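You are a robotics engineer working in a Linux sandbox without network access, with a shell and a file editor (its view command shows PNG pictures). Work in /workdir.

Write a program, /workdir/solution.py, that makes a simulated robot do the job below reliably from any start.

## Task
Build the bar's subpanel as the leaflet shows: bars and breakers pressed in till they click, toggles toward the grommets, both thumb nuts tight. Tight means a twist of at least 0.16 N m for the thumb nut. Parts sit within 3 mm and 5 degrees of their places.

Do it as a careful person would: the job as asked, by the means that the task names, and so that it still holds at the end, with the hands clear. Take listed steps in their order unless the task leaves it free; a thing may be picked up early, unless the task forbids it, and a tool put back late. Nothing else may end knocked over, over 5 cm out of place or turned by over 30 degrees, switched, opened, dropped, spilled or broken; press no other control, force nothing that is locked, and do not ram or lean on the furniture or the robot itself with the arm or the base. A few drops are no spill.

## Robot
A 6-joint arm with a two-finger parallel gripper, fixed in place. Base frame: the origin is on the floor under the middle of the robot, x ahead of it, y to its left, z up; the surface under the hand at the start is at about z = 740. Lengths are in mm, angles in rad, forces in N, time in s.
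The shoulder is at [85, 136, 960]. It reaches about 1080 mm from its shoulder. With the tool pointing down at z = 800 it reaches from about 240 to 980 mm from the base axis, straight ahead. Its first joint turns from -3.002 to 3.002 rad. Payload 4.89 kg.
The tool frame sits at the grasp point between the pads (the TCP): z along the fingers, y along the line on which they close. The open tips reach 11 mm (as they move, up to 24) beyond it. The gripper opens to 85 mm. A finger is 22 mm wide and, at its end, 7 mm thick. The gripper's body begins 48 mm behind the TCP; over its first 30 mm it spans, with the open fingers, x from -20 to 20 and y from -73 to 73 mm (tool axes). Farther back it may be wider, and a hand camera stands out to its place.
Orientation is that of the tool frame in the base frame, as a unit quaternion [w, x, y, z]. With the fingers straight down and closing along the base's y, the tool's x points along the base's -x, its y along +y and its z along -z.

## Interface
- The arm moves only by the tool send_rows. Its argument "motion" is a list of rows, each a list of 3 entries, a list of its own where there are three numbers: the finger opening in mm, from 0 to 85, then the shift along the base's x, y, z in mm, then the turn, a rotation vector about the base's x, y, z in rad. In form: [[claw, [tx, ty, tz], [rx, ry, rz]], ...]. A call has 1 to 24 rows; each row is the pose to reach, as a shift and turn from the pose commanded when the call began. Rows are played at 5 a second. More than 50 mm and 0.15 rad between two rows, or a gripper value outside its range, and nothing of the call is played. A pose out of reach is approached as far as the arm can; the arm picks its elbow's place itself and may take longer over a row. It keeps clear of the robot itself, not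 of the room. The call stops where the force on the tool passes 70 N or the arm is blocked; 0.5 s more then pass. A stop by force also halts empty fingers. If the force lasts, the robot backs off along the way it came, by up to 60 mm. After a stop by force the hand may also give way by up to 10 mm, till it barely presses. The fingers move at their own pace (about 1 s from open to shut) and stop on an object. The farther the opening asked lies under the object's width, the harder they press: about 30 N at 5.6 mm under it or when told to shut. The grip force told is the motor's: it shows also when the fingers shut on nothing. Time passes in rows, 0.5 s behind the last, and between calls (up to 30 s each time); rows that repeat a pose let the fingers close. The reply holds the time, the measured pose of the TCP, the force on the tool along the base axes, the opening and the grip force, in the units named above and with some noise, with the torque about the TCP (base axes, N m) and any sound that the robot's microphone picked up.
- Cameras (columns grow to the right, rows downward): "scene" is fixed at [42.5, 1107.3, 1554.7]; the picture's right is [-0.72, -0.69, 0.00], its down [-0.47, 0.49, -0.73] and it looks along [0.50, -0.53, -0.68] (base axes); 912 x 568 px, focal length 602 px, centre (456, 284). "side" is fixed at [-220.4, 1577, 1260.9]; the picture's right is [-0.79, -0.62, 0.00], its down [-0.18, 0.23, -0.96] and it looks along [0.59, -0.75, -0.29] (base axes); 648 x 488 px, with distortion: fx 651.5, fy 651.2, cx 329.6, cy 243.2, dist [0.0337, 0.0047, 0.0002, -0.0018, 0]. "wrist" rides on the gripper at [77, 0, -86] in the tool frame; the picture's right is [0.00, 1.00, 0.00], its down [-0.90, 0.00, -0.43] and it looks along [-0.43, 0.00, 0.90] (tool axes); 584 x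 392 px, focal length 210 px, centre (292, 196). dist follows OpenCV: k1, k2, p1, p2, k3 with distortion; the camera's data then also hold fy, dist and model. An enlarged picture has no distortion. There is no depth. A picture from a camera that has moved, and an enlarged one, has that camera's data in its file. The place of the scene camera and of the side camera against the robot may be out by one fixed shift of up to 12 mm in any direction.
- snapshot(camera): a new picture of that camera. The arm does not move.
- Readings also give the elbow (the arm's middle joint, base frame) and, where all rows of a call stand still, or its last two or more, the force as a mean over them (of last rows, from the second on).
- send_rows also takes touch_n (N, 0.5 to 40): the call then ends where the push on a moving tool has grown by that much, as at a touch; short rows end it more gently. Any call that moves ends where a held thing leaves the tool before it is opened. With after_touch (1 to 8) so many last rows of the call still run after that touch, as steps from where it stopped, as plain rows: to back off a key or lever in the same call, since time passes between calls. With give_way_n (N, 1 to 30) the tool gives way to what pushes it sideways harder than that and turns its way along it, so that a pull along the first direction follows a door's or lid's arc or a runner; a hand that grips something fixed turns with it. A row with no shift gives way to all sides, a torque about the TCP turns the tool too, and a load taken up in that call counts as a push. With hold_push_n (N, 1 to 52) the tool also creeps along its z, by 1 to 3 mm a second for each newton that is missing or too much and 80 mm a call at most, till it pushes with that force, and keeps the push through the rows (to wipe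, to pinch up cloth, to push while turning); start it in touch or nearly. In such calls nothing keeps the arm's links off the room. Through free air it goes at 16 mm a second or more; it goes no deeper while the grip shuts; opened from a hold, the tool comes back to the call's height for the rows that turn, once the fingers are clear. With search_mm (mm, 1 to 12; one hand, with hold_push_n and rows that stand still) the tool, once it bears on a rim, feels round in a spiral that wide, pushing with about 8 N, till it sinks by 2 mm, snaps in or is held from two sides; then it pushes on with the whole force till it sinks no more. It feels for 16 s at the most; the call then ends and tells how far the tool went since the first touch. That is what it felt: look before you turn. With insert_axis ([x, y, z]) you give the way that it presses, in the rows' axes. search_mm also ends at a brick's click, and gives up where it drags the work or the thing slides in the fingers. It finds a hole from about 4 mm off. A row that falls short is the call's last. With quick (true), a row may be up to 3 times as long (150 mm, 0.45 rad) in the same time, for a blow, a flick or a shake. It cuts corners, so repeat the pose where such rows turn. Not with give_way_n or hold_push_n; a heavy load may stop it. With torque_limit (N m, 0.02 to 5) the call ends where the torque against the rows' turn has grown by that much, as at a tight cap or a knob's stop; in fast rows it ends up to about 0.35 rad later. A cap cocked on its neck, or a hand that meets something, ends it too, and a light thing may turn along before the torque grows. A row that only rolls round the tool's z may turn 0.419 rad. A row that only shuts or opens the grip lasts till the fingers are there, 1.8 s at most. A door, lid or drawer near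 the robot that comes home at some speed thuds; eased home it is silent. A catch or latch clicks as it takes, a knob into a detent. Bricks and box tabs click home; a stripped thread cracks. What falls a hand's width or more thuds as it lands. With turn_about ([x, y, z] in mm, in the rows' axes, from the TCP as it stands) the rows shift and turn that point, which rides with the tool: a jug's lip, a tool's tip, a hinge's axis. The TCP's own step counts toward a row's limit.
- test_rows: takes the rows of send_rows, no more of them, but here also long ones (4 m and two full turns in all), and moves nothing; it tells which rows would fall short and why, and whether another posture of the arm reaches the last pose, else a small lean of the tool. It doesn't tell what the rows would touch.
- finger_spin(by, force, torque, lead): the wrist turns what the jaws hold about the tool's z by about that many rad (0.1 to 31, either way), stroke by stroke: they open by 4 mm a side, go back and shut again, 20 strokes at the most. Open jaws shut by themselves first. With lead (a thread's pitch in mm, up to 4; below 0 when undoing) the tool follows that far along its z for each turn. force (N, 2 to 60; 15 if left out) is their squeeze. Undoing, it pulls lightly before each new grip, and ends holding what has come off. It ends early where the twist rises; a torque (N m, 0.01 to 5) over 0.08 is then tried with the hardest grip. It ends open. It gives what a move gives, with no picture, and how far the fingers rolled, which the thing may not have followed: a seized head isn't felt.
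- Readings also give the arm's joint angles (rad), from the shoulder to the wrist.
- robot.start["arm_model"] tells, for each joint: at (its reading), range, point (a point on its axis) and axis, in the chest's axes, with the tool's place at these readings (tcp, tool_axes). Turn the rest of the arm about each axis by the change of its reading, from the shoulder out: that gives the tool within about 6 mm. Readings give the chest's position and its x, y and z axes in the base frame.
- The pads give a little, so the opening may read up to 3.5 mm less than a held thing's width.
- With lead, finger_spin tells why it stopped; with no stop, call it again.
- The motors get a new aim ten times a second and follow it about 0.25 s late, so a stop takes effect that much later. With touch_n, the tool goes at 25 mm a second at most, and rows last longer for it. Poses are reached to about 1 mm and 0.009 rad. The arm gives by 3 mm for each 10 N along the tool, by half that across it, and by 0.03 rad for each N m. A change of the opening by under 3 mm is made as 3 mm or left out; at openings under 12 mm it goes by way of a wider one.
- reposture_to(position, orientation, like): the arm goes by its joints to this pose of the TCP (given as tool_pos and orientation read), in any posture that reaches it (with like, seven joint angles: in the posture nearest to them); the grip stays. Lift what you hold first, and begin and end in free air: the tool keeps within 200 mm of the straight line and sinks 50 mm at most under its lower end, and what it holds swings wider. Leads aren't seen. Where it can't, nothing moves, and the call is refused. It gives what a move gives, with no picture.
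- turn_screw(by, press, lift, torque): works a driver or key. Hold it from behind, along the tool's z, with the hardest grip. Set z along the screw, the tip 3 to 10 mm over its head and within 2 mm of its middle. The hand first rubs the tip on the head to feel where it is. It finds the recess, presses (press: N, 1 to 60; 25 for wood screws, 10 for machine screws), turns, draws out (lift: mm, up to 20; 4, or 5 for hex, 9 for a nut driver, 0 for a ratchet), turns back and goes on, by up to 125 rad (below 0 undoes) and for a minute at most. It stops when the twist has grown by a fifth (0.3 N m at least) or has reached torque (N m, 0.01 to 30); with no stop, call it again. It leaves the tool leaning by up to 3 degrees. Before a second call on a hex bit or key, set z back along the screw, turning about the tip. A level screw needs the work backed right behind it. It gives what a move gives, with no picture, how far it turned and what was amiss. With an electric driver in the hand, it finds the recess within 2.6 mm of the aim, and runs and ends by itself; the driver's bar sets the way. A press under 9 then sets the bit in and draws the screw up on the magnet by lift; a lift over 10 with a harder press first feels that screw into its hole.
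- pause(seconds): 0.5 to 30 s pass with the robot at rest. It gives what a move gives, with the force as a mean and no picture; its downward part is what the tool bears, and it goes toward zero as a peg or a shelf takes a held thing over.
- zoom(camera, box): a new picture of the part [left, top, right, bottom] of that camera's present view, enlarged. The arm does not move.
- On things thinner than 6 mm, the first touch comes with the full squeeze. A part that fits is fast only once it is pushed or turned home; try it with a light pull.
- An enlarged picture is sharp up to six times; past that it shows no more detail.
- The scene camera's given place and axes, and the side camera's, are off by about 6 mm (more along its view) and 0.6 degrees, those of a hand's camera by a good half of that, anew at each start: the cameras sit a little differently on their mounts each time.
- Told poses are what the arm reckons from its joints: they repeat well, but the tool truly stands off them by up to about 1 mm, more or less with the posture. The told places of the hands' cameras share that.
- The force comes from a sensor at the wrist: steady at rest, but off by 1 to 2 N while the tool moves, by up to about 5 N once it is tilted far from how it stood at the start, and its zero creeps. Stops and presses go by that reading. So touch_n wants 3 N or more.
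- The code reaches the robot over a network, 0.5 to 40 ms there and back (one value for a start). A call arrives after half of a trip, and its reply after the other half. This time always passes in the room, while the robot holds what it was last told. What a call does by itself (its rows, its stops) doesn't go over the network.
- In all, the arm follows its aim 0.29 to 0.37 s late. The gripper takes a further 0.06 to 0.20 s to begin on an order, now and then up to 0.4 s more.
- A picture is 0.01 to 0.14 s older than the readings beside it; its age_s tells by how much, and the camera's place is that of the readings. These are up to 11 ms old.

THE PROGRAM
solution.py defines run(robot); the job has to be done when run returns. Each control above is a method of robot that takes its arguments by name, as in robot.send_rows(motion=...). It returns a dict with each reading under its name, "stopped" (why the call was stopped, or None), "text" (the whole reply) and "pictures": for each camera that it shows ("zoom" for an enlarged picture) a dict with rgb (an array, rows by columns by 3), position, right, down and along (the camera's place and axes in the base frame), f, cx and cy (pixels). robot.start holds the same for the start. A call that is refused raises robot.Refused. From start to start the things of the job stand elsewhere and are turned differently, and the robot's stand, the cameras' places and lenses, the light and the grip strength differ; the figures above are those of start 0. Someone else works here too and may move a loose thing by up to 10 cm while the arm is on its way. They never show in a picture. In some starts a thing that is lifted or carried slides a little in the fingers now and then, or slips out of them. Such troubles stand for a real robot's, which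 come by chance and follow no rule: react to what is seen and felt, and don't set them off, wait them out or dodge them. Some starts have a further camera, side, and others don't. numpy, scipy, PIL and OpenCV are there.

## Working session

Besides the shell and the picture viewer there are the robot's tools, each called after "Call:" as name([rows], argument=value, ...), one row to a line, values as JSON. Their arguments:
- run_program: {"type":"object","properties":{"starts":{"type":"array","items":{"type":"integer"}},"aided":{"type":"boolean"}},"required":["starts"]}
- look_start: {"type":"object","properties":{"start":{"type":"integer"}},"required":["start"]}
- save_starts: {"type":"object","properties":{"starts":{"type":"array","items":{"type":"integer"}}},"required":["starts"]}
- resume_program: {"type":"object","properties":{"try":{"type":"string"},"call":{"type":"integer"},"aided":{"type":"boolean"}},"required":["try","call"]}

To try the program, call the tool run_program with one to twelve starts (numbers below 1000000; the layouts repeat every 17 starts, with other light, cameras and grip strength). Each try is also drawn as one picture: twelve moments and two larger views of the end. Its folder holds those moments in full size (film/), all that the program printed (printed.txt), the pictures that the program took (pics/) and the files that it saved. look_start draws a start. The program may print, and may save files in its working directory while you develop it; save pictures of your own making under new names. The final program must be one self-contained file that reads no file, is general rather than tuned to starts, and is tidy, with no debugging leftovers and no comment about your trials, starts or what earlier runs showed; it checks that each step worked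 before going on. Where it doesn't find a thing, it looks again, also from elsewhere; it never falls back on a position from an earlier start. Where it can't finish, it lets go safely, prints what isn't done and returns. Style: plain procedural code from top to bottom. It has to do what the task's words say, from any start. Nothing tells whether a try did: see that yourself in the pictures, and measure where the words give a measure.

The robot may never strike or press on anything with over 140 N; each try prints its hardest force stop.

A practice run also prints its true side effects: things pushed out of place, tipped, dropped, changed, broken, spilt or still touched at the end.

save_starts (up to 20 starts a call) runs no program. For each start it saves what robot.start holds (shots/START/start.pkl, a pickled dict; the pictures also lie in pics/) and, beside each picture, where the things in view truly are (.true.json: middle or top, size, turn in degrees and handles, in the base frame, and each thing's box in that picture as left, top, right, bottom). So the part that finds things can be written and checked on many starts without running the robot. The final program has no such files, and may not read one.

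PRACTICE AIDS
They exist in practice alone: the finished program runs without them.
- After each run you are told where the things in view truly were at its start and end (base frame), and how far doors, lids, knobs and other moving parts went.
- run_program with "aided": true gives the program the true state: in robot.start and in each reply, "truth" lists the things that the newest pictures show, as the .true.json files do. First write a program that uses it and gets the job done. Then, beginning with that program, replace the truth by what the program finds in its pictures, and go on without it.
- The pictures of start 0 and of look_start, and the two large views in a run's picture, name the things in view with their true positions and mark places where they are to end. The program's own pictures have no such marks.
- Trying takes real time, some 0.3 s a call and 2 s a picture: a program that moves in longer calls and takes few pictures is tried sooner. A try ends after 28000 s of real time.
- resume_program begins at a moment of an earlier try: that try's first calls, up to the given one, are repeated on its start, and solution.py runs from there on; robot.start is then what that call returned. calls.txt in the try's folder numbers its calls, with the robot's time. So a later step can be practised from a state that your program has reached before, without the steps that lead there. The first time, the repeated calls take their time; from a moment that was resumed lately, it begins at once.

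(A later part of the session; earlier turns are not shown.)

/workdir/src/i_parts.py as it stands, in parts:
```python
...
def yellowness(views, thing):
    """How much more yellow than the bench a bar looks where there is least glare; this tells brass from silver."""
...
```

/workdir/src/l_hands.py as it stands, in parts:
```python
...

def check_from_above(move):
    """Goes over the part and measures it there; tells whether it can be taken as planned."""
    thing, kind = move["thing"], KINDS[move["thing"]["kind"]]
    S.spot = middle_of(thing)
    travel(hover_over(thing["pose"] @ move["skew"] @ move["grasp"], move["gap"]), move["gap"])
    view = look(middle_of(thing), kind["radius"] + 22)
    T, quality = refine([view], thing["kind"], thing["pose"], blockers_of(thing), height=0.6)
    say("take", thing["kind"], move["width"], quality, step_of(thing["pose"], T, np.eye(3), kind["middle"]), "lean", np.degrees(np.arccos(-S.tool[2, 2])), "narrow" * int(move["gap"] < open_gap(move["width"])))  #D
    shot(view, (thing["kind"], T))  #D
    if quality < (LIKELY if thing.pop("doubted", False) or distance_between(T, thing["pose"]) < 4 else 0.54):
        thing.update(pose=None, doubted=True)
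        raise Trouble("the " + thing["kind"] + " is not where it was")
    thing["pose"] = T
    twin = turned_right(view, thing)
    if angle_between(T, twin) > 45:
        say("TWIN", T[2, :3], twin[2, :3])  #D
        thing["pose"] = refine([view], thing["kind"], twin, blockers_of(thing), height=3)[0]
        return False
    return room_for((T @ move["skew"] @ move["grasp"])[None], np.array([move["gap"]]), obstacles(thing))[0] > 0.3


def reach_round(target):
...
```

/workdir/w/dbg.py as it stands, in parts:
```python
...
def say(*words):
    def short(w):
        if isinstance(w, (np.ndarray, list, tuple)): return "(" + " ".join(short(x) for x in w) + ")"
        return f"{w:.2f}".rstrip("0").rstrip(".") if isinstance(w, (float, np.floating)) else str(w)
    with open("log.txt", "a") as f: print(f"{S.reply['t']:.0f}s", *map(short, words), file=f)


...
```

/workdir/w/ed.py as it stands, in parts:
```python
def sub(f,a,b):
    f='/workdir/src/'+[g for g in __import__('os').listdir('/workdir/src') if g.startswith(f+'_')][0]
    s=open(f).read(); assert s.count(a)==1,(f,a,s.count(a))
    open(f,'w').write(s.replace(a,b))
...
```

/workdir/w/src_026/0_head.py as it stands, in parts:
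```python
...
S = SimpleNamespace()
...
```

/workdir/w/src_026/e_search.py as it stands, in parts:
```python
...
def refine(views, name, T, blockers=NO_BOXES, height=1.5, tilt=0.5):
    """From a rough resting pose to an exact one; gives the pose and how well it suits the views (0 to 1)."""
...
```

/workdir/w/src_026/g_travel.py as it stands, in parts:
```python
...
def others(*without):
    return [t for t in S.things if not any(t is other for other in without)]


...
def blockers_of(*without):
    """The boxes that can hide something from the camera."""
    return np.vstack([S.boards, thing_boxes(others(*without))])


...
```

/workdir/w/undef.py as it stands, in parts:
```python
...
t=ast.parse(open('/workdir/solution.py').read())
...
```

```bash
cd /workdir/w && cat > /tmp/e.py <<'EOF'
from ed import *
sub('l','''def check_from_above(move):''','''def taken_for_silver(view, thing):
    """The silver bar is listed first; tells whether the one in its stead proves to be brass, and then lists it last."""
    bars = [t for t in S.things if t["kind"] == "bar"]
    if len(bars) == 2 and thing is bars[0]:
        thing["yellow"] = yellowness([view], thing)
        say("yellow", thing["yellow"])  #D
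        if thing["yellow"] > bars[1].get("yellow", 0.3):
            S.things = others(thing) + [thing]
            return True
    return False


def check_from_above(move):''')
sub('l','''        thing["pose"] = refine([view], thing["kind"], twin, blockers_of(thing), height=3)[0]
        return False
''','''        thing["pose"] = refine([view], thing["kind"], twin, blockers_of(thing), height=3)[0]
        return False
    if taken_for_silver(view, thing):
        return False
''')
EOF
cp /tmp/e.py e31.py && python3 e31.py && cd .. && grep -n "def others" -A4 src/*.py && ./build.sh w/dbg.py && cd w && python3 undef.py; python3 wrap.py; cat ../src/k_plan.py
```

```text
src/g_travel.py:7:def others(*without):
src/g_travel.py-8-    return [t for t in S.things if not any(t is other for other in without)]
src/g_travel.py-9-
src/g_travel.py-10-
src/g_travel.py-11-def obstacles(*without):
undefined set() unused set()
# ---------------------------------------------------------------- choosing how to take a part and where to put it

SAFE_HEIGHT = 74  # no loose part stands higher


def open_gap(width):
    return min(85.0, width + 11)


def way_up(closing, up=UP):
    """The direction nearest to up in which fingers that close along this line can come and go."""
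    return unit(up - (closing @ up)[..., None] * closing)


def hold_of(grip, z, tips):
    """For fingers along z with their tips so far from the grip's centre: the share of a full hold, and its lever."""
    axis, (i, j) = grip["axis"], [k for k in range(3) if k != grip["axis"]]
    face = np.zeros((81, 3))
    face[:, [i, j]] = square(4, 1)[:, :2] / 4.5 * grip["half"][[i, j]]
    behind, aside = (((tips[:, None] - face) * way[..., None, :]).sum(-1) for way in (z, np.cross(np.eye(3)[axis], z)))
    touch = (behind > 0) & (behind < 30) & (np.abs(aside) < 11)
    area = 4 * grip["half"][i] * grip["half"][j]
    lever = np.linalg.norm(touch @ face / (touch.sum(1, keepdims=True) + 1e-9), axis=1)
    return np.minimum(1, touch.mean(1) * area / min(area, 330)), lever


def pad_choices(grip, z, floors):
    """Places of the finger tips for fingers that point along z, with how well they hold, best first."""
    axis = grip["axis"]
    x = np.cross(np.eye(3)[axis], z)
    offsets = square(np.linalg.norm(np.delete(grip["half"], axis)) + 3, 1.5)
    tips = offsets[:, :1] * z + offsets[:, 1:2] * x
    for up, level in floors:
        tips = tips[(tips + grip["centre"]) @ up - 11 * abs(x @ up) - (grip["width"] / 2 + 12) * abs(up[axis]) >= level]
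    share, lever = hold_of(grip, z, tips)
    merit = np.sqrt(share) - lever / 80 - np.abs(tips @ x) / 150 - np.abs(tips @ z) / 400
    order = np.argsort(-merit)
    order = order[share[order] > 0.22][:40]
    return grip["centre"] + tips[order], merit[order]


def grasps_of(name, ups, fitting):
    """The grasps that work with each of these directions of the part up: (grip, tool in the part's frame, merit)."""
    kind = KINDS[name]
    key = (fitting, *np.round(np.ravel(ups) * 30).astype(int))
    if key in kind["grasps"]:
        return kind["grasps"][key]
    own, found = boxes_of(kind["solids"], frame()), []
    bottoms = [-resting(kind["solids"], np.array([up, up, up]))[2, 3] for up in ups]
    for grip in kind["grips"]:
        if (fitting and not grip["fits"]) or abs(ups[0][grip["axis"]]) > 0.72 or abs(ups[1][grip["axis"]]) > 0.15:
            continue
        floors = [(ups[0], bottoms[0] + 1.4), (ups[1], bottoms[1] + (-1.8 if name == "bar" and not fitting else 2))]
        floors += [(UP, grip["floor"])] if grip["floor"] else []
        closing = np.eye(3)[grip["axis"]]
        for angle in np.arange(0, 360, 7.5):
            z = rot("xyz"[grip["axis"]], angle) @ np.roll(closing, 1)
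            lean = max(np.degrees(np.arccos(np.clip(-z @ up, -1, 1))) for up in ups)
            if lean > (31 if fitting else 69):
                continue
            tips, merits = pad_choices(grip, z, floors)
            for y in (closing, -closing) if len(tips) else ():
                R = np.column_stack([np.cross(y, z), y, z])
                tools = np.array([frame(R, tip - z * tip_reach(grip["width"])) for tip in tips])
                free = least_gaps(tools, hand_boxes(grip["width"] + 2.4), own, 1)
                open_hand = hand_boxes(open_gap(grip["width"]))
                for lift in [0 * UP] + [way_up(closing, up) * height for up in ups for height in (12, 30)]:
                    free = np.minimum(free, least_gaps(frame(None, lift) @ tools, open_hand, own, 1))
                chosen = []
                for k in np.flatnonzero(free > 0.75):
                    if len(chosen) < 2 and np.linalg.norm(tips[chosen] - tips[k], axis=1).min(initial=9) > 4:
                        chosen.append(k)
                found += [(grip, tools[k], merits[k] + grip["liking"] - lean / (40 if fitting else 150))
                          for k in chosen]
    if kind["alike"] > 2 and min(abs(up[2]) for up in ups) > 0.99:
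        found = [(grip, frame(rot("z", a)) @ tool, merit) for grip, tool, merit in found for a in range(0, 180, 30)]
    kind["grasps"][key] = found
    return found


def room_for(tools, widths, world, lifts=(0, 14, 32, 60)):
    """The hand's clearance on its way down to each of the tool poses; far below zero for those out of reach."""
    room = np.where(reachable(tools, 2), 15.0, -99.0)
    for width in np.unique(widths):
        for lift in lifts:
            live = np.flatnonzero((widths == width) & (room > 0))
            if len(live):
                poses = tools[live]
                poses[:, :3, 3] += lift * way_up(poses[:, :3, 1])
                poses = pulled_in(poses)
                room[live] = np.minimum(room[live], np.where(reachable(poses), clearance(poses, width, world), -99))
    return room


def ease(tools, room, least):
    """A merit for tool poses with this much room: clear of things, and not at the end of the arm's ranges."""
    joints, beyond, _ = solve_arm(tools)
    slack = np.minimum(joints - S.limits[:, 0], S.limits[:, 1] - joints)[:, [0, 3, 4, 5]].min(1)
    merit = np.sqrt(np.clip(room, 0, 12) / 12) + np.minimum(slack, 0.4) / 2 + np.minimum(-beyond, 20) / 100
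    return np.where(room >= least, merit + S.chance.uniform(0, S.variety + 1e-6, len(room)), -np.inf)


def pick_choices(thing, pose, up, fitting, world):
    """The grasps with which the thing can be taken at this pose and turned that way up, best first."""
    grasps = grasps_of(thing["kind"], [pose[2, :3], up], fitting)
    if not grasps:
        return []
    tools = pose @ np.array([g[1] for g in grasps])
    gaps = np.array([open_gap(g[0]["width"]) for g in grasps])
    merits = ease(tools, room_for(tools, gaps, world), 3) + [g[2] for g in grasps]
    return [dict(thing=thing, grasp=grasps[k][1], skew=frame(), width=grasps[k][0]["width"], gap=gaps[k],
                 merit=merits[k])
            for k in np.argsort(-merits) if merits[k] > -np.inf]


def trial_grasps(grip, trials):
    """Grasps from rows of: angle about the closing line, side of the camera, two offsets of the tips, two skews.

    Gives the tool in the part's frame, the turn that the shutting pads give the part, and the share of a full hold.
    """
    closing = np.eye(3)[grip["axis"]]
    z = Rotation.from_rotvec(trials[:, :1] * closing).apply(np.roll(closing, 1))
    y = np.sign(trials[:, 1:2]) * closing
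    x = np.cross(y, z)
    tips = trials[:, 2:3] * z + trials[:, 3:4] * x
    grasps, skews = np.tile(np.eye(4), (2, len(trials), 1, 1))
    grasps[:, :3] = np.stack([x, y, z, grip["centre"] + tips - z * tip_reach(grip["width"])], -1)
    skews[:, :3, :3] = Rotation.from_rotvec(trials[:, 4:5] * x + trials[:, 5:] * z).as_matrix()
    skews[:, :3, 3] = grip["centre"] - skews[:, :3, :3] @ grip["centre"]
    return grasps, skews, hold_of(grip, z, tips)[0]


def narrow_picks(thing, world):
    """For a part in a tight corner: each grip's grasp with the most room, even if it is shallow or slightly skew."""
    own, picks = boxes_of(KINDS[thing["kind"]]["solids"], frame()), []
    for grip in KINDS[thing["kind"]]["grips"]:
        width, gap, reach = grip["width"], min(85, grip["width"] + 7), np.delete(grip["half"], grip["axis"]).max() + 6
        span = np.array([np.pi, 1, reach, reach, 0.15, 0.15])
        trials, best = S.chance.uniform(-span, span, (4000, 6)), None
        for spread in 0.75 ** np.arange(8):
            grasps, skews, share = trial_grasps(grip, trials)
            tools = thing["pose"] @ skews @ grasps
            live = np.flatnonzero((tools[:, 2, 2] < -0.4) & (np.abs(tools[:, 2, 1]) < 0.72) & (share > 0.22))
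            live = live[lowest(placed(hand_boxes(width)[:2], tools[live])).min(1) > S.bench + 1.4]
            for poses, opening, least in ((grasps, width + 2.4, 0.75), (skews @ grasps, gap, 1.45)):
                live = live[least_gaps(poses[live], hand_boxes(opening), own, 1.5) > least] if len(live) else live
            if not len(live):
                break
            room = room_for(tools[live], np.full(len(live), gap), world)
            merits = np.minimum(room, 4) + 4 * np.sqrt(share[live]) - 6 * np.linalg.norm(trials[live, 4:], axis=1)
            k = merits.argmax()
            if room[k] > 0.8:
                best = dict(thing=thing, grasp=grasps[live[k]], skew=skews[live[k]], width=width, gap=gap,
                            merit=merits[k] / 4)
            leaders = trials[live[np.argsort(-merits)[:20]]]
            steps = S.chance.normal(size=(12 * len(leaders), 6)) * spread * [0.1, 0, 2, 2, 0.05, 0.05]
            trials = np.vstack([leaders, np.repeat(leaders, 12, 0) + steps])
            trials[:, 1:] = np.clip(trials[:, 1:], -span[1:], span[1:])
        picks += [best] if best else []
    return picks


def plan_fitting(thing, pose, place, world):
    """The best way to take the upright thing at this pose to its place in the enclosure."""
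    kind = KINDS[thing["kind"]]
    picks = pick_choices(thing, pose, UP, True, world)[:60] if pose[2, 2] > 0.85 else []
    moves = [dict(pick, place=frame(rot("z", a), place)) for pick in picks
             for a in np.arange(kind["alike"]) * 360 / kind["alike"]]
    if not moves:
        return None
    tools = S.box["pose"] @ np.array([m["place"] @ m["grasp"] for m in moves])
    room = room_for(tools, np.array([min(85, m["width"] + 6) for m in moves]), world)
    room[~reachable(frame(None, kind["hover"] * UP) @ tools, 3)] = -99
    merits = ease(tools, room, 0.5) + [m["merit"] for m in moves]
    return moves[merits.argmax()] if merits.max() > -np.inf else None


def free_spots(thing, world, shunned=None):
    """A few spots on the bench with much room round them, well within reach, and best not beyond the enclosure."""
    centre = S.box["pose"][:3, 3]
    points = ground_grid(centre, 700, 12).reshape(-1, 3)
    inside = np.array([cv2.pointPolygonTest(S.free_bench, p[:2].tolist(), True) for p in points])
    points, inside = points[inside > 8], inside[inside > 8]
    size = (0.85 if thing["kind"] == "cover" else 0.75) * KINDS[thing["kind"]]["radius"]
    room = room_around(points + 8 * UP, world) - size
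    radius = np.linalg.norm((points - S.base)[:, :2], axis=1)
    ways = np.linspace(middle_of(thing), points, 12)[1:]
    beyond = (np.abs(apply(inv(S.box["pose"]), ways)[..., :2]) < [125, 90]).all(-1).any(0)
    merit = np.minimum(room, 60) + np.minimum(inside, 50) / 4 - 20 * beyond
    merit -= np.maximum(radius - 720, 0) / 5 + np.maximum(450 - radius, 0) / 5
    merit[room < 8] = -np.inf
    if shunned is not None:
        merit[np.linalg.norm((points - shunned)[:, :2], axis=1) < 150] = -np.inf
    spots = []
    while len(spots) < 6 and merit.max() > -np.inf:
        spots.append(points[merit.argmax()])
        merit[np.linalg.norm(points - spots[-1], axis=1) < 45] = -np.inf
    return spots


def plan_settings(thing, pose, rest, world, shunned=None):
    """Ways to take the thing at this pose and set it down on the bench in this rest, best first."""
    picks = pick_choices(thing, pose, rest[2, :3], False, world)
    return settings_for(thing, picks[:4] + picks[4::1 + len(picks) // 8], rest, world, shunned)


def settings_for(thing, picks, rest, world, shunned=None):
    """Ways to set the thing down in this rest when it is held in one of these ways, best first."""
    spots = free_spots(thing, world, shunned) if picks else []
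    moves = [dict(pick, down=frame(rot("z", a), spot) @ rest) for pick in picks for spot in spots
             for a in range(0, 360, 20)]
    if not moves:
        return []
    tools = np.array([m["down"] @ m["grasp"] for m in moves])
    room = room_for(tools, np.array([open_gap(m["width"]) for m in moves]), world, (0, 25))
    own = boxes_of(KINDS[thing["kind"]]["solids"], frame())
    around = least_gaps(np.array([m["down"] for m in moves]), own, world, 40)
    merits = ease(tools, np.minimum(room, around - 4), 4) + [m["merit"] for m in moves] + around / 100
    return [moves[k] for k in np.argsort(-merits) if merits[k] > -np.inf]


def rests_from(thing, pose):
    """The ways in which the thing may be set down: upright, or as it lies, or on a side."""
    kind = KINDS[thing["kind"]]
    rests = [resting(kind["solids"], (rest @ frame(rot("z", a)))[:3, :3])
             for rest in [frame()] + kind["usual"] + kind["unusual"] for a in (0, 180)[:kind["alike"]]]
    as_it_lies = max(rests, key=lambda r: r[2, :3] @ pose[2, :3])
    rests = [rests[0], as_it_lies] + rests[:(1 + len(kind["usual"])) * min(2, kind["alike"])]
    return [r for k, r in enumerate(rests) if all(r[2, :3] @ earlier[2, :3] < 0.98 for earlier in rests[:k])]


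def plan_moves(thing, pose, place, world, stops):
    """The first move of a way to the thing's place with so many stops on the bench; None if there is none."""
    if stops == 0:
        return plan_fitting(thing, pose, place, world)
    for rest in rests_from(thing, pose)[:1 if stops == 1 else None]:
        moves = plan_settings(thing, pose, rest, world)
        for move in moves[:3] + moves[3::1 + len(moves) // 8]:
            if plan_moves(thing, move["down"], place, world, stops - 1):
                return move
    return None


def plan_fetching(thing, world, shunned=None):
    """A move that gets the thing out of a tight corner and onto a free spot; None if there is none."""
    picks = narrow_picks(thing, world)
    for rest in rests_from(thing, thing["pose"]):
        level = [pick for pick in picks if abs(rest[2, :3] @ pick["grasp"][:3, 1]) < 0.2
                 and rest[2, :3] @ pick["grasp"][:3, 2] < -0.35]
        moves = settings_for(thing, level, rest, world, shunned)
        if moves:
            return moves[0]
    return None


def plan_directly(thing, place, world):
    """The first move of the shortest way to the thing's place with roomy grasps; None if there is none."""
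    return next(filter(None, (plan_moves(thing, thing["pose"], place, world, stops) for stops in range(3))), None)


def moves_away(thing, shunned):
    """A few moves that take the thing to different spots, none of them near the shunned one."""
    world, spots = obstacles(thing), np.zeros((0, 3))
    for rest in rests_from(thing, thing["pose"])[1::-1]:
        for move in plan_settings(thing, thing["pose"], rest, world, shunned):
            if len(spots) < 3 and np.linalg.norm(spots - move["down"][:3, 3], axis=1).min(initial=99) > 60:
                spots = np.vstack([spots, move["down"][:3, 3]])
                yield move
    if not len(spots):
        yield from filter(None, [plan_fetching(thing, world, shunned)])


def plan_clearing(thing, planner):
    """A move that takes a loose neighbour away so that the planner finds a way for the thing; None if there is none."""
    loose = [t for t in others(thing) if not t["placed"] and t["kind"] != "cover"]
    loose = sorted(loose, key=lambda t: np.linalg.norm(middle_of(t) - middle_of(thing)))[:4]
    for group in [[t] for t in loose] + [loose[:count] for count in range(2, len(loose) + 1)]:
        world = obstacles(thing, *group)
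        for neighbour in group if planner(world) else ():
            for move in moves_away(neighbour, middle_of(thing)):
                if planner(np.vstack([world, thing_boxes([dict(neighbour, pose=move["down"])])])):
                    return move
    return None


def plan(candidates, place):
    """The next move toward getting one of these parts to its place; narrow grasps come last."""
    for stops in range(3):
        for thing in candidates:
            move = plan_moves(thing, thing["pose"], place, obstacles(thing), stops)
            if move:
                return move
    for thing in candidates:
        move = (plan_clearing(thing, lambda world: plan_directly(thing, place, world))
                or plan_fetching(thing, obstacles(thing))
                or plan_clearing(thing, lambda world: narrow_picks(thing, world)))
        if move:
            return move
    raise Trouble("there is no room to take the " + candidates[0]["kind"])
```

Call:
run_program(starts=[146,149,150,151,152,153,154,155])

```text
start 146: the program ran to its end; ended at 2270 s after 987 calls; force stops 0; side effects: none; picture: runs/028_start146/film.png
truly, at the start (base frame, mm): cable grommet middle [834.0, -558.0, 755.0], turned -52.0 degrees; cable grommet middle [608.0, -321.0, 755.0], turned -164.0 degrees; subpanel cover middle [952.0, -470.0, 762.0], turned -86.0 degrees; main breaker middle [523.0, -362.0, 765.0], turned -38.0 degrees; red breaker middle [535.0, -466.0, 774.0], turned -3.0 degrees; blue breaker middle [355.0, -455.0, 752.0], turned 25.0 degrees; yellow breaker middle [463.0, -555.0, 752.0], turned -109.0 degrees; blue breaker middle [400.0, -726.0, 752.0], turned -81.0 degrees; red breaker middle [328.0, -340.0, 752.0], turned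 146.0 degrees; neutral bar middle [420.0, -389.0, 746.0], turned -84.0 degrees; ground bar middle [635.0, -403.0, 746.0], turned -42.0 degrees; thumb nut middle [783.0, -308.0, 751.0], turned -73.0 degrees; thumb nut middle [751.0, -394.0, 751.0], turned 176.0 degrees
truly, at the end (base frame, mm): cable grommet middle [625.0, -436.0, 781.0], turned -180.0 degrees; cable grommet middle [725.0, -437.0, 781.0], turned -179.0 degrees; subpanel cover middle [674.0, -515.0, 806.0], turned 180.0 degrees; main breaker middle [738.0, -515.0, 786.0], turned -180.0 degrees; red breaker middle [700.0, -515.0, 786.0], turned -180.0 degrees; blue breaker middle [675.0, -515.0, 786.0], turned 180.0 degrees; yellow breaker middle [649.0, -515.0, 786.0], turned -180.0 degrees; blue breaker middle [624.0, -515.0, 786.0], turned -180.0 degrees; red breaker middle [599.0, -515.0, 786.0], turned -180.0 degrees; neutral bar middle [725.0, -575.0, 783.0], turned 0.0 degrees; ground bar middle [625.0, -575.0, 783.0], turned -180.0 degrees; thumb nut middle [777.0, -515.0, 815.0], turned 156.0 degrees; thumb nut middle [573.0, -515.0, 815.0], turned -110.0 degrees; subpanel leaflet middle [700.0, -741.0, 873.0], turned -177.0 degrees; green plug middle [227.0, -602.0, 746.0], turned 180.0 degrees; cover rest middle [952.0, -470.0, 746.0], turned -176.0 degrees
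Trying again: the bar slipped out of the fingers
Trying again: the bar slipped out of the fingers
Trying again: the main breaker slipped out of the fingers
Trying again: the main breaker slipped out of the fingers
Trying again: the blue breaker slipped out of the fingers
Trying again: the red breaker slipped out of the fingers
Trying again: the grommet slipped out of the fingers
Trying again: the grommet slipped out of the fingers
The subpanel is built.

start 149: the program ran to its end; ended at 1607 s after 732 calls; force stops 0; side effects: none; picture: runs/028_start149/film.png
truly, at the start (base frame, mm): cable grommet middle [619.0, 775.0, 755.0], turned -17.0 degrees; cable grommet middle [428.0, 479.0, 755.0], turned 98.0 degrees; subpanel cover middle [604.0, 893.0, 762.0], turned 5.0 degrees; main breaker middle [448.0, 554.0, 765.0], turned -165.0 degrees; red breaker middle [464.0, 341.0, 752.0], turned -61.0 degrees; blue breaker middle [728.0, 275.0, 752.0], turned 116.0 degrees; yellow breaker middle [482.0, 259.0, 752.0], turned -74.0 degrees; blue breaker middle [421.0, 411.0, 752.0], turned 126.0 degrees; red breaker middle [682.0, 399.0, 752.0], turned 116.0 degrees; neutral bar middle [481.0, 691.0, 746.0], turned 48.0 degrees; ground bar middle [484.0, 746.0, 746.0], turned -6.0 degrees; thumb nut middle [547.0, 466.0, 751.0], turned 152.0 degrees; thumb nut middle [574.0, 365.0, 751.0], turned -172.0 degrees; black plug middle [470.0, 167.0, 746.0], turned -90.0 degrees
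truly, at the end (base frame, mm): cable grommet middle [536.0, 575.0, 781.0], turned 90.0 degrees; cable grommet middle [537.0, 675.0, 781.0], turned 90.0 degrees; subpanel cover middle [616.0, 625.0, 806.0], turned -90.0 degrees; main breaker middle [615.0, 688.0, 786.0], turned -90.0 degrees; red breaker middle [615.0, 549.0, 786.0], turned -90.0 degrees; blue breaker middle [615.0, 625.0, 786.0], turned -90.0 degrees; yellow breaker middle [615.0, 600.0, 786.0], turned -90.0 degrees; blue breaker middle [615.0, 574.0, 786.0], turned -90.0 degrees; red breaker middle [615.0, 650.0, 786.0], turned -90.0 degrees; neutral bar middle [675.0, 675.0, 783.0], turned -90.0 degrees; ground bar middle [675.0, 575.0, 783.0], turned 90.0 degrees; thumb nut middle [615.0, 727.0, 815.0], turned -85.0 degrees; thumb nut middle [615.0, 523.0, 815.0], turned 39.0 degrees; subpanel leaflet middle [845.0, 589.0, 873.0], turned -91.0 degrees; green plug middle [702.0, 177.0, 746.0], turned -90.0 degrees; cover rest middle [604.0, 893.0, 746.0], turned -85.0 degrees
The subpanel is built.

start 150: the program ran to its end; ended at 1620 s after 758 calls; force stops 0; side effects: none; picture: runs/028_start150/film.png
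truly, at the start (base frame, mm): cable grommet middle [593.0, 270.0, 755.0], turned -164.0 degrees; cable grommet middle [747.0, 161.0, 755.0], turned 148.0 degrees; subpanel cover middle [755.0, 638.0, 762.0], turned -17.0 degrees; main breaker middle [655.0, 152.0, 765.0], turned -57.0 degrees; red breaker middle [1003.0, 51.0, 752.0], turned -158.0 degrees; blue breaker middle [840.0, 188.0, 774.0], turned -68.0 degrees; yellow breaker middle [882.0, 14.0, 752.0], turned 169.0 degrees; blue breaker middle [744.0, 41.0, 752.0], turned 91.0 degrees; red breaker middle [895.0, 98.0, 752.0], turned -23.0 degrees; neutral bar middle [607.0, 473.0, 746.0], turned -49.0 degrees; ground bar middle [703.0, 473.0, 746.0], turned -151.0 degrees; thumb nut middle [614.0, 369.0, 751.0], turned 178.0 degrees; thumb nut middle [672.0, 287.0, 751.0], turned -58.0 degrees
truly, at the end (base frame, mm): cable grommet middle [737.0, 325.0, 781.0], turned -90.0 degrees; cable grommet middle [736.0, 425.0, 781.0], turned 90.0 degrees; subpanel cover middle [814.0, 376.0, 806.0], turned 90.0 degrees; main breaker middle [815.0, 438.0, 786.0], turned -90.0 degrees; red breaker middle [815.0, 299.0, 786.0], turned -90.0 degrees; blue breaker middle [815.0, 375.0, 786.0], turned -90.0 degrees; yellow breaker middle [815.0, 350.0, 786.0], turned -90.0 degrees; blue breaker middle [815.0, 324.0, 786.0], turned -90.0 degrees; red breaker middle [815.0, 400.0, 786.0], turned -90.0 degrees; neutral bar middle [875.0, 425.0, 783.0], turned -89.0 degrees; ground bar middle [875.0, 325.0, 783.0], turned 91.0 degrees; thumb nut middle [815.0, 477.0, 815.0], turned 76.0 degrees; thumb nut middle [815.0, 273.0, 815.0], turned 115.0 degrees; subpanel leaflet middle [1042.0, 434.0, 873.0], turned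 -88.0 degrees; green plug middle [902.0, -73.0, 746.0], turned -90.0 degrees; cover rest middle [755.0, 638.0, 746.0], turned -107.0 degrees
Trying again: the bar slipped out of the fingers
Trying again: the yellow breaker slipped out of the fingers
Trying again: the yellow breaker slipped out of the fingers
The subpanel is built.

start 151: the program ran to its end; ended at 1717 s after 777 calls; force stops 0; side effects: none; picture: runs/028_start151/film.png
truly, at the start (base frame, mm): cable grommet middle [807.0, -99.0, 755.0], turned -26.0 degrees; cable grommet middle [904.0, -104.0, 755.0], turned 178.0 degrees; subpanel cover middle [1069.0, 262.0, 762.0], turned -71.0 degrees; main breaker middle [679.0, -147.0, 765.0], turned -30.0 degrees; red breaker middle [622.0, -192.0, 774.0], turned 44.0 degrees; blue breaker middle [791.0, 115.0, 752.0], turned 174.0 degrees; yellow breaker middle [778.0, -260.0, 752.0], turned -42.0 degrees; blue breaker middle [726.0, -24.0, 752.0], turned 29.0 degrees; red breaker middle [586.0, -6.0, 752.0], turned 59.0 degrees; neutral bar middle [716.0, 166.0, 746.0], turned -25.0 degrees; ground bar middle [701.0, 71.0, 746.0], turned -131.0 degrees; thumb nut middle [572.0, -101.0, 751.0], turned -68.0 degrees; thumb nut middle [857.0, 239.0, 751.0], turned 33.0 degrees; yellow plug middle [454.0, -260.0, 746.0], turned -135.0 degrees; black plug middle [486.0, -179.0, 746.0], turned -135.0 degrees; red plug middle [560.0, -395.0, 746.0], turned -135.0 degrees
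truly, at the end (base frame, mm): cable grommet middle [892.0, 133.0, 781.0], turned 45.0 degrees; cable grommet middle [822.0, 62.0, 781.0], turned -135.0 degrees; subpanel cover middle [912.0, 42.0, 806.0], turned -135.0 degrees; main breaker middle [957.0, 87.0, 786.0], turned -135.0 degrees; red breaker middle [930.0, 60.0, 786.0], turned -135.0 degrees; blue breaker middle [912.0, 42.0, 786.0], turned -135.0 degrees; yellow breaker middle [894.0, 24.0, 786.0], turned -135.0 degrees; blue breaker middle [876.0, 7.0, 786.0], turned -135.0 degrees; red breaker middle [858.0, -11.0, 786.0], turned -135.0 degrees; neutral bar middle [990.0, 35.0, 783.0], turned -136.0 degrees; ground bar middle [919.0, -35.0, 783.0], turned 45.0 degrees; thumb nut middle [840.0, -30.0, 815.0], turned -93.0 degrees; thumb nut middle [984.0, 115.0, 815.0], turned 44.0 degrees; subpanel leaflet middle [1077.0, -123.0, 873.0], turned -135.0 degrees; green plug middle [657.0, -336.0, 746.0], turned -135.0 degrees; cover rest middle [1085.0, 240.0, 746.0], turned -140.0 degrees
Trying again: the fingers missed the bar
The subpanel is built.

start 152: the program ran to its end; ended at 1638 s after 743 calls; force stops 0; side effects: none; picture: runs/028_start152/film.png
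truly, at the start (base frame, mm): cable grommet middle [524.0, -383.0, 755.0], turned 58.0 degrees; cable grommet middle [657.0, -413.0, 755.0], turned -27.0 degrees; subpanel cover middle [879.0, -614.0, 762.0], turned -84.0 degrees; main breaker middle [484.0, -460.0, 765.0], turned -55.0 degrees; red breaker middle [265.0, -487.0, 752.0], turned 14.0 degrees; blue breaker middle [342.0, -758.0, 752.0], turned 77.0 degrees; yellow breaker middle [376.0, -525.0, 752.0], turned -27.0 degrees; blue breaker middle [245.0, -706.0, 752.0], turned -151.0 degrees; red breaker middle [386.0, -649.0, 752.0], turned -142.0 degrees; neutral bar middle [611.0, -484.0, 746.0], turned -8.0 degrees; ground bar middle [694.0, -508.0, 746.0], turned 36.0 degrees; thumb nut middle [917.0, -447.0, 751.0], turned 122.0 degrees; thumb nut middle [260.0, -595.0, 750.0], turned -73.0 degrees; black plug middle [167.0, -470.0, 746.0], turned -180.0 degrees; yellow plug middle [87.0, -505.0, 746.0], turned -180.0 degrees; green plug middle [177.0, -702.0, 746.0], turned 180.0 degrees
truly, at the end (base frame, mm): cable grommet middle [575.0, -536.0, 781.0], turned 0.0 degrees; cable grommet middle [675.0, -537.0, 781.0], turned 0.0 degrees; subpanel cover middle [626.0, -615.0, 806.0], turned 0.0 degrees; main breaker middle [689.0, -615.0, 786.0], turned 180.0 degrees; red breaker middle [549.0, -615.0, 786.0], turned -180.0 degrees; blue breaker middle [574.0, -615.0, 786.0], turned 180.0 degrees; yellow breaker middle [600.0, -615.0, 786.0], turned -180.0 degrees; blue breaker middle [625.0, -615.0, 786.0], turned 180.0 degrees; red breaker middle [650.0, -615.0, 786.0], turned -180.0 degrees; neutral bar middle [675.0, -675.0, 783.0], turned -180.0 degrees; ground bar middle [575.0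, -675.0, 783.0], turned -1.0 degrees; thumb nut middle [523.0, -615.0, 815.0], turned -47.0 degrees; thumb nut middle [727.0, -615.0, 815.0], turned 86.0 degrees; subpanel leaflet middle [625.0, -849.0, 873.0], turned -180.0 degrees; green plug middle [177.0, -702.0, 746.0], turned 180.0 degrees; cover rest middle [879.0, -614.0, 746.0], turned -174.0 degrees
The subpanel is built.

start 153: the program ran to its end; ended at 1858 s after 839 calls; force stops 0; side effects: none; picture: runs/028_start153/film.png
truly, at the start (base frame, mm): cable grommet middle [437.0, 711.0, 755.0], turned 111.0 degrees; cable grommet middle [481.0, 475.0, 755.0], turned -57.0 degrees; subpanel cover middle [514.0, 906.0, 762.0], turned -3.0 degrees; main breaker middle [634.0, 387.0, 765.0], turned 79.0 degrees; red breaker middle [428.0, 559.0, 752.0], turned 60.0 degrees; blue breaker middle [425.0, 314.0, 752.0], turned -123.0 degrees; yellow breaker middle [526.0, 361.0, 752.0], turned 114.0 degrees; blue breaker middle [414.0, 426.0, 752.0], turned 95.0 degrees; red breaker middle [660.0, 442.0, 752.0], turned -99.0 degrees; neutral bar middle [533.0, 493.0, 746.0], turned 106.0 degrees; ground bar middle [529.0, 781.0, 746.0], turned 153.0 degrees; thumb nut middle [487.0, 716.0, 751.0], turned 40.0 degrees; thumb nut middle [748.0, 407.0, 751.0], turned -96.0 degrees
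truly, at the end (base frame, mm): cable grommet middle [536.0, 575.0, 781.0], turned 90.0 degrees; cable grommet middle [536.0, 675.0, 781.0], turned 90.0 degrees; subpanel cover middle [615.0, 625.0, 806.0], turned 90.0 degrees; main breaker middle [615.0, 688.0, 786.0], turned -90.0 degrees; red breaker middle [615.0, 650.0, 786.0], turned -90.0 degrees; blue breaker middle [615.0, 574.0, 786.0], turned -90.0 degrees; yellow breaker middle [615.0, 600.0, 786.0], turned -90.0 degrees; blue breaker middle [615.0, 625.0, 786.0], turned -90.0 degrees; red breaker middle [615.0, 549.0, 786.0], turned -90.0 degrees; neutral bar middle [675.0, 675.0, 783.0], turned 90.0 degrees; ground bar middle [675.0, 575.0, 783.0], turned 90.0 degrees; thumb nut middle [615.0, 727.0, 815.0], turned 111.0 degrees; thumb nut middle [615.0, 523.0, 815.0], turned -64.0 degrees; subpanel leaflet middle [827.0, 658.0, 873.0], turned -89.0 degrees; green plug middle [702.0, 177.0, 746.0], turned -90.0 degrees; black plug middle [470.0, 167.0, 746.0], turned -90.0 degrees
The subpanel is built.

start 154: the program ran to its end; ended at 1681 s after 739 calls; force stops 0; side effects: none; picture: runs/028_start154/film.png
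truly, at the start (base frame, mm): cable grommet middle [784.0, -332.0, 755.0], turned -77.0 degrees; cable grommet middle [731.0, -337.0, 755.0], turned 72.0 degrees; subpanel cover middle [881.0, -456.0, 762.0], turned -175.0 degrees; main breaker middle [472.0, -408.0, 765.0], turned -75.0 degrees; red breaker middle [348.0, -475.0, 752.0], turned 100.0 degrees; blue breaker middle [442.0, -533.0, 774.0], turned -163.0 degrees; yellow breaker middle [283.0, -640.0, 752.0], turned -5.0 degrees; blue breaker middle [363.0, -649.0, 752.0], turned -144.0 degrees; red breaker middle [623.0, -409.0, 752.0], turned 118.0 degrees; neutral bar middle [457.0, -659.0, 746.0], turned 133.0 degrees; ground bar middle [720.0, -409.0, 746.0], turned 109.0 degrees; thumb nut middle [384.0, -555.0, 751.0], turned 76.0 degrees; thumb nut middle [223.0, -470.0, 751.0], turned -166.0 degrees
truly, at the end (base frame, mm): cable grommet middle [675.0, -487.0, 781.0], turned -180.0 degrees; cable grommet middle [575.0, -486.0, 781.0], turned 180.0 degrees; subpanel cover middle [625.0, -565.0, 806.0], turned 180.0 degrees; main breaker middle [688.0, -565.0, 786.0], turned 180.0 degrees; red breaker middle [549.0, -565.0, 786.0], turned -180.0 degrees; blue breaker middle [625.0, -565.0, 786.0], turned 180.0 degrees; yellow breaker middle [599.0, -565.0, 786.0], turned 180.0 degrees; blue breaker middle [574.0, -565.0, 786.0], turned 180.0 degrees; red breaker middle [650.0, -565.0, 786.0], turned 180.0 degrees; ground bar middle [575.0, -625.0, 783.0], turned 180.0 degrees; thumb nut middle [523.0, -565.0, 815.0], turned -22.0 degrees; thumb nut middle [727.0, -565.0, 815.0], turned -39.0 degrees; subpanel leaflet middle [625.0, -799.0, 873.0], turned 180.0 degrees; green plug middle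 [177.0, -652.0, 746.0], turned 180.0 degrees; black plug middle [167.0, -420.0, 746.0], turned 180.0 degrees; cover rest middle [887.0, -438.0, 746.0], turned -178.0 degrees
The subpanel is built.

start 155: the program ran to its end; ended at 1851 s after 816 calls; force stops 0; side effects: none; picture: runs/028_start155/film.png
truly, at the start (base frame, mm): cable grommet middle [516.0, -484.0, 755.0], turned -25.0 degrees; cable grommet middle [714.0, -519.0, 755.0], turned -30.0 degrees; subpanel cover middle [853.0, -568.0, 762.0], turned -89.0 degrees; main breaker middle [379.0, -409.0, 765.0], turned 154.0 degrees; red breaker middle [324.0, -570.0, 752.0], turned 29.0 degrees; blue breaker middle [256.0, -428.0, 752.0], turned -81.0 degrees; yellow breaker middle [463.0, -639.0, 752.0], turned 43.0 degrees; blue breaker middle [289.0, -758.0, 752.0], turned 77.0 degrees; red breaker middle [431.0, -528.0, 752.0], turned -130.0 degrees; neutral bar middle [658.0, -477.0, 746.0], turned 5.0 degrees; ground bar middle [496.0, -714.0, 746.0], turned 162.0 degrees; thumb nut middle [728.0, -421.0, 751.0], turned -177.0 degrees; thumb nut middle [563.0, -422.0, 751.0], turned 87.0 degrees; black plug middle [167.0, -470.0, 746.0], turned -180.0 degrees; yellow plug middle [87.0, -505.0, 746.0], turned -180.0 degrees; green plug middle [177.0, -702.0, 746.0], turned 180.0 degrees
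truly, at the end (base frame, mm): cable grommet middle [675.0, -537.0, 781.0], turned 0.0 degrees; cable grommet middle [575.0, -537.0, 781.0], turned 0.0 degrees; subpanel cover middle [625.0, -615.0, 806.0], turned -180.0 degrees; main breaker middle [689.0, -615.0, 786.0], turned 180.0 degrees; red breaker middle [549.0, -615.0, 786.0], turned -180.0 degrees; blue breaker middle [574.0, -615.0, 786.0], turned -180.0 degrees; yellow breaker middle [600.0, -615.0, 786.0], turned -180.0 degrees; blue breaker middle [625.0, -615.0, 786.0], turned -180.0 degrees; red breaker middle [650.0, -615.0, 786.0], turned -180.0 degrees; neutral bar middle [675.0, -675.0, 783.0], turned 0.0 degrees; thumb nut middle [727.0, -615.0, 815.0], turned -36.0 degrees; thumb nut middle [523.0, -615.0, 815.0], turned -149.0 degrees; subpanel leaflet middle [622.0, -849.0, 873.0], turned 179.0 degrees; green plug middle [177.0, -702.0, 746.0], turned 180.0 degrees; cover rest middle [892.0, -522.0, 746.0], turned 171.0 degrees; black plug middle [167.0, -470.0, 746.0], turned -180.0 degrees
Trying again: the bar slipped out of the fingers
Trying again: the bar slipped out of the fingers
The subpanel is built.
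```

```bash
cd /workdir && for s in 146 149 150 151 152 153 154 155; do echo "== $s"; grep -h -E " yellow [0-9-]|TWIN|TROUBLE|END" runs/028_start$s/log.txt | cut -c1-170; done; grep -h " round " runs/028_start*/log.txt | awk '{print $(NF-1)-$NF}' | sort -g | head -5
```

```text
== 146
146s yellow 0.01
156s TROUBLE the bar slipped out of the fingers (406 -390.3 834.6) (268.46 -126.26 94.48) gap 13.3 stopped in row 5: the held thing left the tool; 
194s yellow 0.02
230s yellow 0.01
386s TROUBLE the bar slipped out of the fingers (627 -572.2 839.3) (48.61 57.02 99.2) gap 4.6 stopped in row 8: the held thing left the tool; 
481s TWIN (-0 -0 -1) (0 -0 1)
592s TROUBLE the main breaker slipped out of the fingers (518.9 -344.6 881.3) (155.28 -171.25 141.19) gap 7.6 stopped in row 6: the held thing left the tool; 
636s TROUBLE the main breaker slipped out of the fingers (736.9 -514.1 895.1) (-61.65 -0.39 155) gap 29.6 stopped in row 13: the held thing left the tool;
1102s TROUBLE the blue breaker slipped out of the fingers (521.9 -566.5 896.1) (153.67 50.66 155.99) gap 7.6 stopped in row 9: the held thing left the tool; 
1297s TROUBLE the red breaker slipped out of the fingers (396.2 -423.4 881.1) (278.47 -93.22 140.98) gap 28.5 stopped in row 6: the held thing left the tool; 
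1444s TROUBLE the grommet slipped out of the fingers (526 -599.1 846.7) (149.78 83.29 106.59) gap 0 stopped in row 22: the held thing left the tool;
1498s TROUBLE the grommet slipped out of the fingers (410.4 -452.1 844.6) (264.45 -64.43 104.48) gap 0 stopped in row 20: the held thing left the tool;
2270s END 13 MB 499 cpu 211.35
== 149
127s yellow 0
158s yellow 0.05
190s yellow 0.08
1607s END 13 MB 435 cpu 80.09
== 150
139s yellow 0.07
148s TROUBLE the bar slipped out of the fingers (599.3 464.6 834.5) (-91.99 -215.3 94.6) gap 14.4 stopped in row 5: the held thing left the tool; 
181s yellow 0.06
618s TROUBLE the yellow breaker slipped out of the fingers (643 179.2 881.3) (193.71 -173.61 141.41) gap 26.8 stopped in row 6: the held thing left the tool; 
663s TROUBLE the yellow breaker slipped out of the fingers (643.9 145.5 834.6) (227.41 -172.94 94.71) gap 61.6 stopped in row 6: the held thing left the tool; 
1620s END 13 MB 460 cpu 85.85
== 151
170s yellow 0
181s TROUBLE the fingers missed the bar (710.7 153.4 763.3) (63.09 -221.69 23.35) gap 64.3 None
314s yellow 0
345s yellow 0.05
1717s END 13 MB 508 cpu 137.94
== 152
142s yellow 0
172s yellow 0.04
208s yellow 0.06
1638s END 13 MB 442 cpu 82.86
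== 153
146s yellow 0.03
181s yellow 0
209s yellow 0
240s yellow 0.03
1858s END 13 MB 461 cpu 116.17
== 154
149s yellow 0
176s yellow 0.04
213s yellow 0
1681s END 13 MB 450 cpu 87.75
== 155
125s yellow 0.01
140s TROUBLE the bar slipped out of the fingers (579.9 -549.7 862.9) (45.15 -65.33 122.5) gap 2.4 stopped in row 6: the held thing left the tool; 
174s yellow 0.08
208s yellow 0.06
256s yellow 0.08
274s TROUBLE the bar slipped out of the fingers (674 -623 839.3) (-48.75 8.24 98.91) gap 21.1 stopped in row 8: the held thing left the tool; 
352s yellow 0
384s yellow 0.07
419s yellow 0.1
1851s END 13 MB 460 cpu 125.9
0.1
0.1
0.1
0.11
0.11
```

View /workdir/runs/028_start151/film.png

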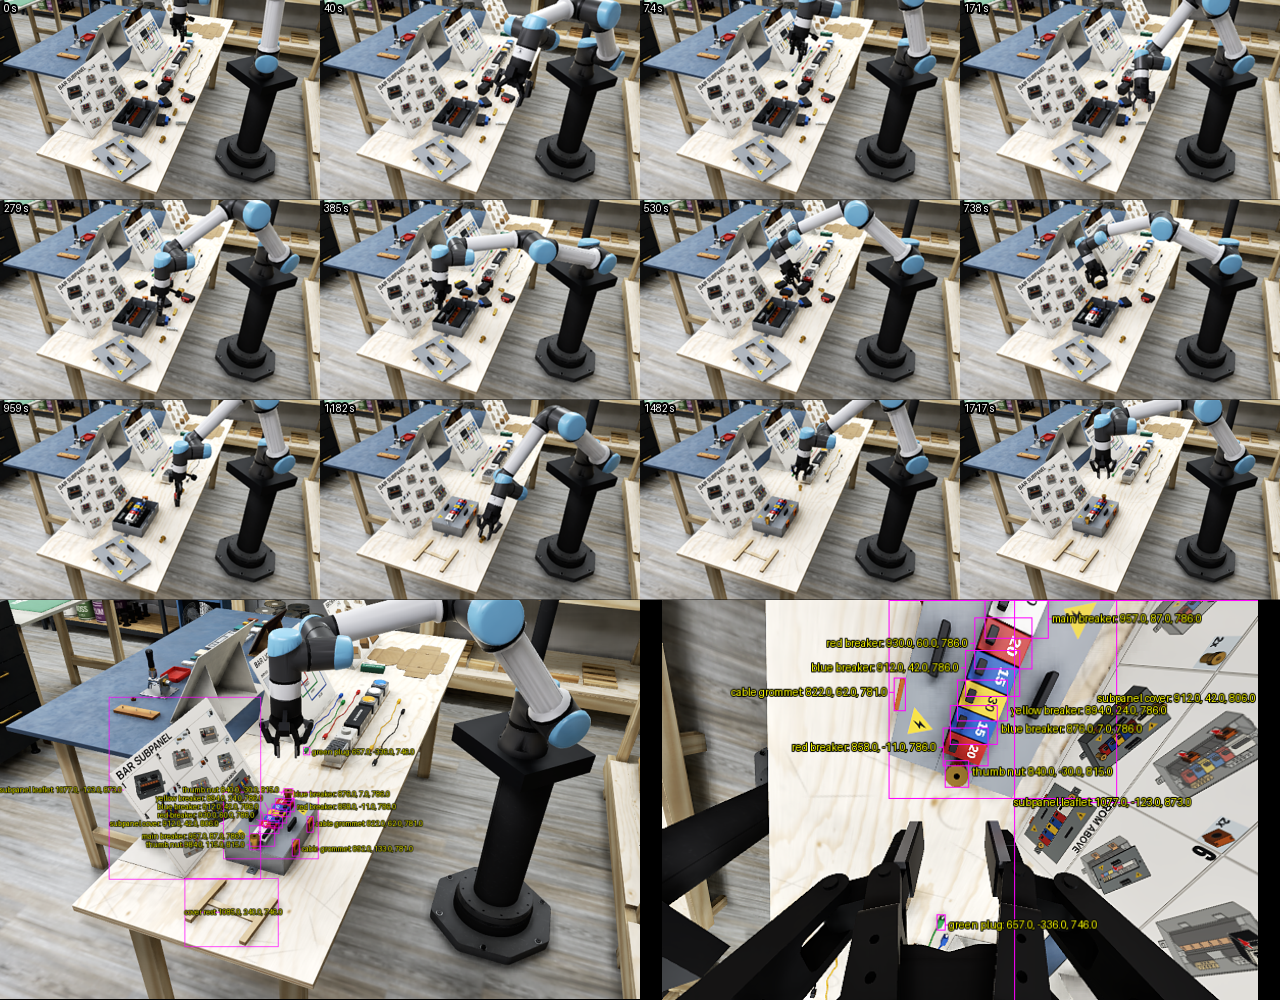

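```bash
cd /workdir && awk '{t=$1+0} t>=160 && t<=350' runs/028_start151/log.txt | cut -c1-220; cat w/util.py | head -60
```

```text
170s take bar 53.6 0.77 (0.5 -0.2 -0 0 -0 0.1) lean 44.98 
170s yellow 0
180s shut 0 23.4 (-1.36 -0.61 1.08)
181s TROUBLE the fingers missed the bar (710.7 153.4 763.3) (63.09 -221.69 23.35) gap 64.3 None
208s recheck blue breaker 0.8
208s recheck bar 0.09
208s recheck bar 0.59
208s seek bar ((0.48 (-8.24 -199.34 5.29)))
224s changed (((0.86 -191.99) 0.65))
245s closely bar (0.86 -191.99 39.96) ((0.63 (-5.44 -198.87 4.28) 91.38) (0.63 (-5.47 -198.88 4.24) 92.03))
279s take blue breaker 71.7 0.83 (0.3 -0.2 -0.1 -0.1 -0 0) lean 0.26 
279s round 0.83 0.67
287s shut 72 30.1 (-0.01 -0.57 0.27)
294s held 0.8 (-0.1 -0.1 0.2 -0.1 -1.1 0) 1
300s down -0.17 (-0.1 -0.5 0.5) 72
314s take bar 53.6 0.77 (0.6 -0.5 0 -0 -0 0.4) lean 46.1 
314s yellow 0
320s shut 54 30.4 (0.26 -1.21 1.91)
330s held 0.92 (0.4 -0.3 0.6 -0.1 5.4 0.1) 0.97
338s down -3.31 (-1.6 0.6 2.9) 54
345s take bar 53.6 0.7 (-2.6 1.2 -0.1 0 0 0.3) lean 7.61 
345s yellow 0.05
import cv2,numpy as np,pickle
def sheet(ims,n,f='/workdir/w/a.png',size=(584,392),labels=None,bgr=False):
    out=[]
    for i,im in enumerate(ims):
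        im=np.ascontiguousarray(im if bgr else im[:,:,::-1]).astype(np.uint8)
        if size: im=cv2.resize(im,size,interpolation=cv2.INTER_AREA)
        cv2.putText(im,str(labels[i] if labels is not None else i),(5,20),0,.6,(0,0,255),2);out.append(im)
    while len(out)%n: out.append(out[0]*0)
    cv2.imwrite(f,np.vstack([np.hstack(out[k:k+n]) for k in range(0,len(out),n)]))
def shots(run,*times,n=3,size=(584,392)):
    import glob
    fs=[f for f in sorted(glob.glob(f'/workdir/runs/{run}/s*.jpg')) if any(t[0]<=int(f[:-4].split('_')[-1])<=t[1] if isinstance(t,tuple) else int(f[:-4].split('_')[-1])==t for t in times)]
    sheet([cv2.imread(f) for f in fs],n,labels=[f.split('/')[-1][:-4] for f in fs],bgr=True,size=size)
```

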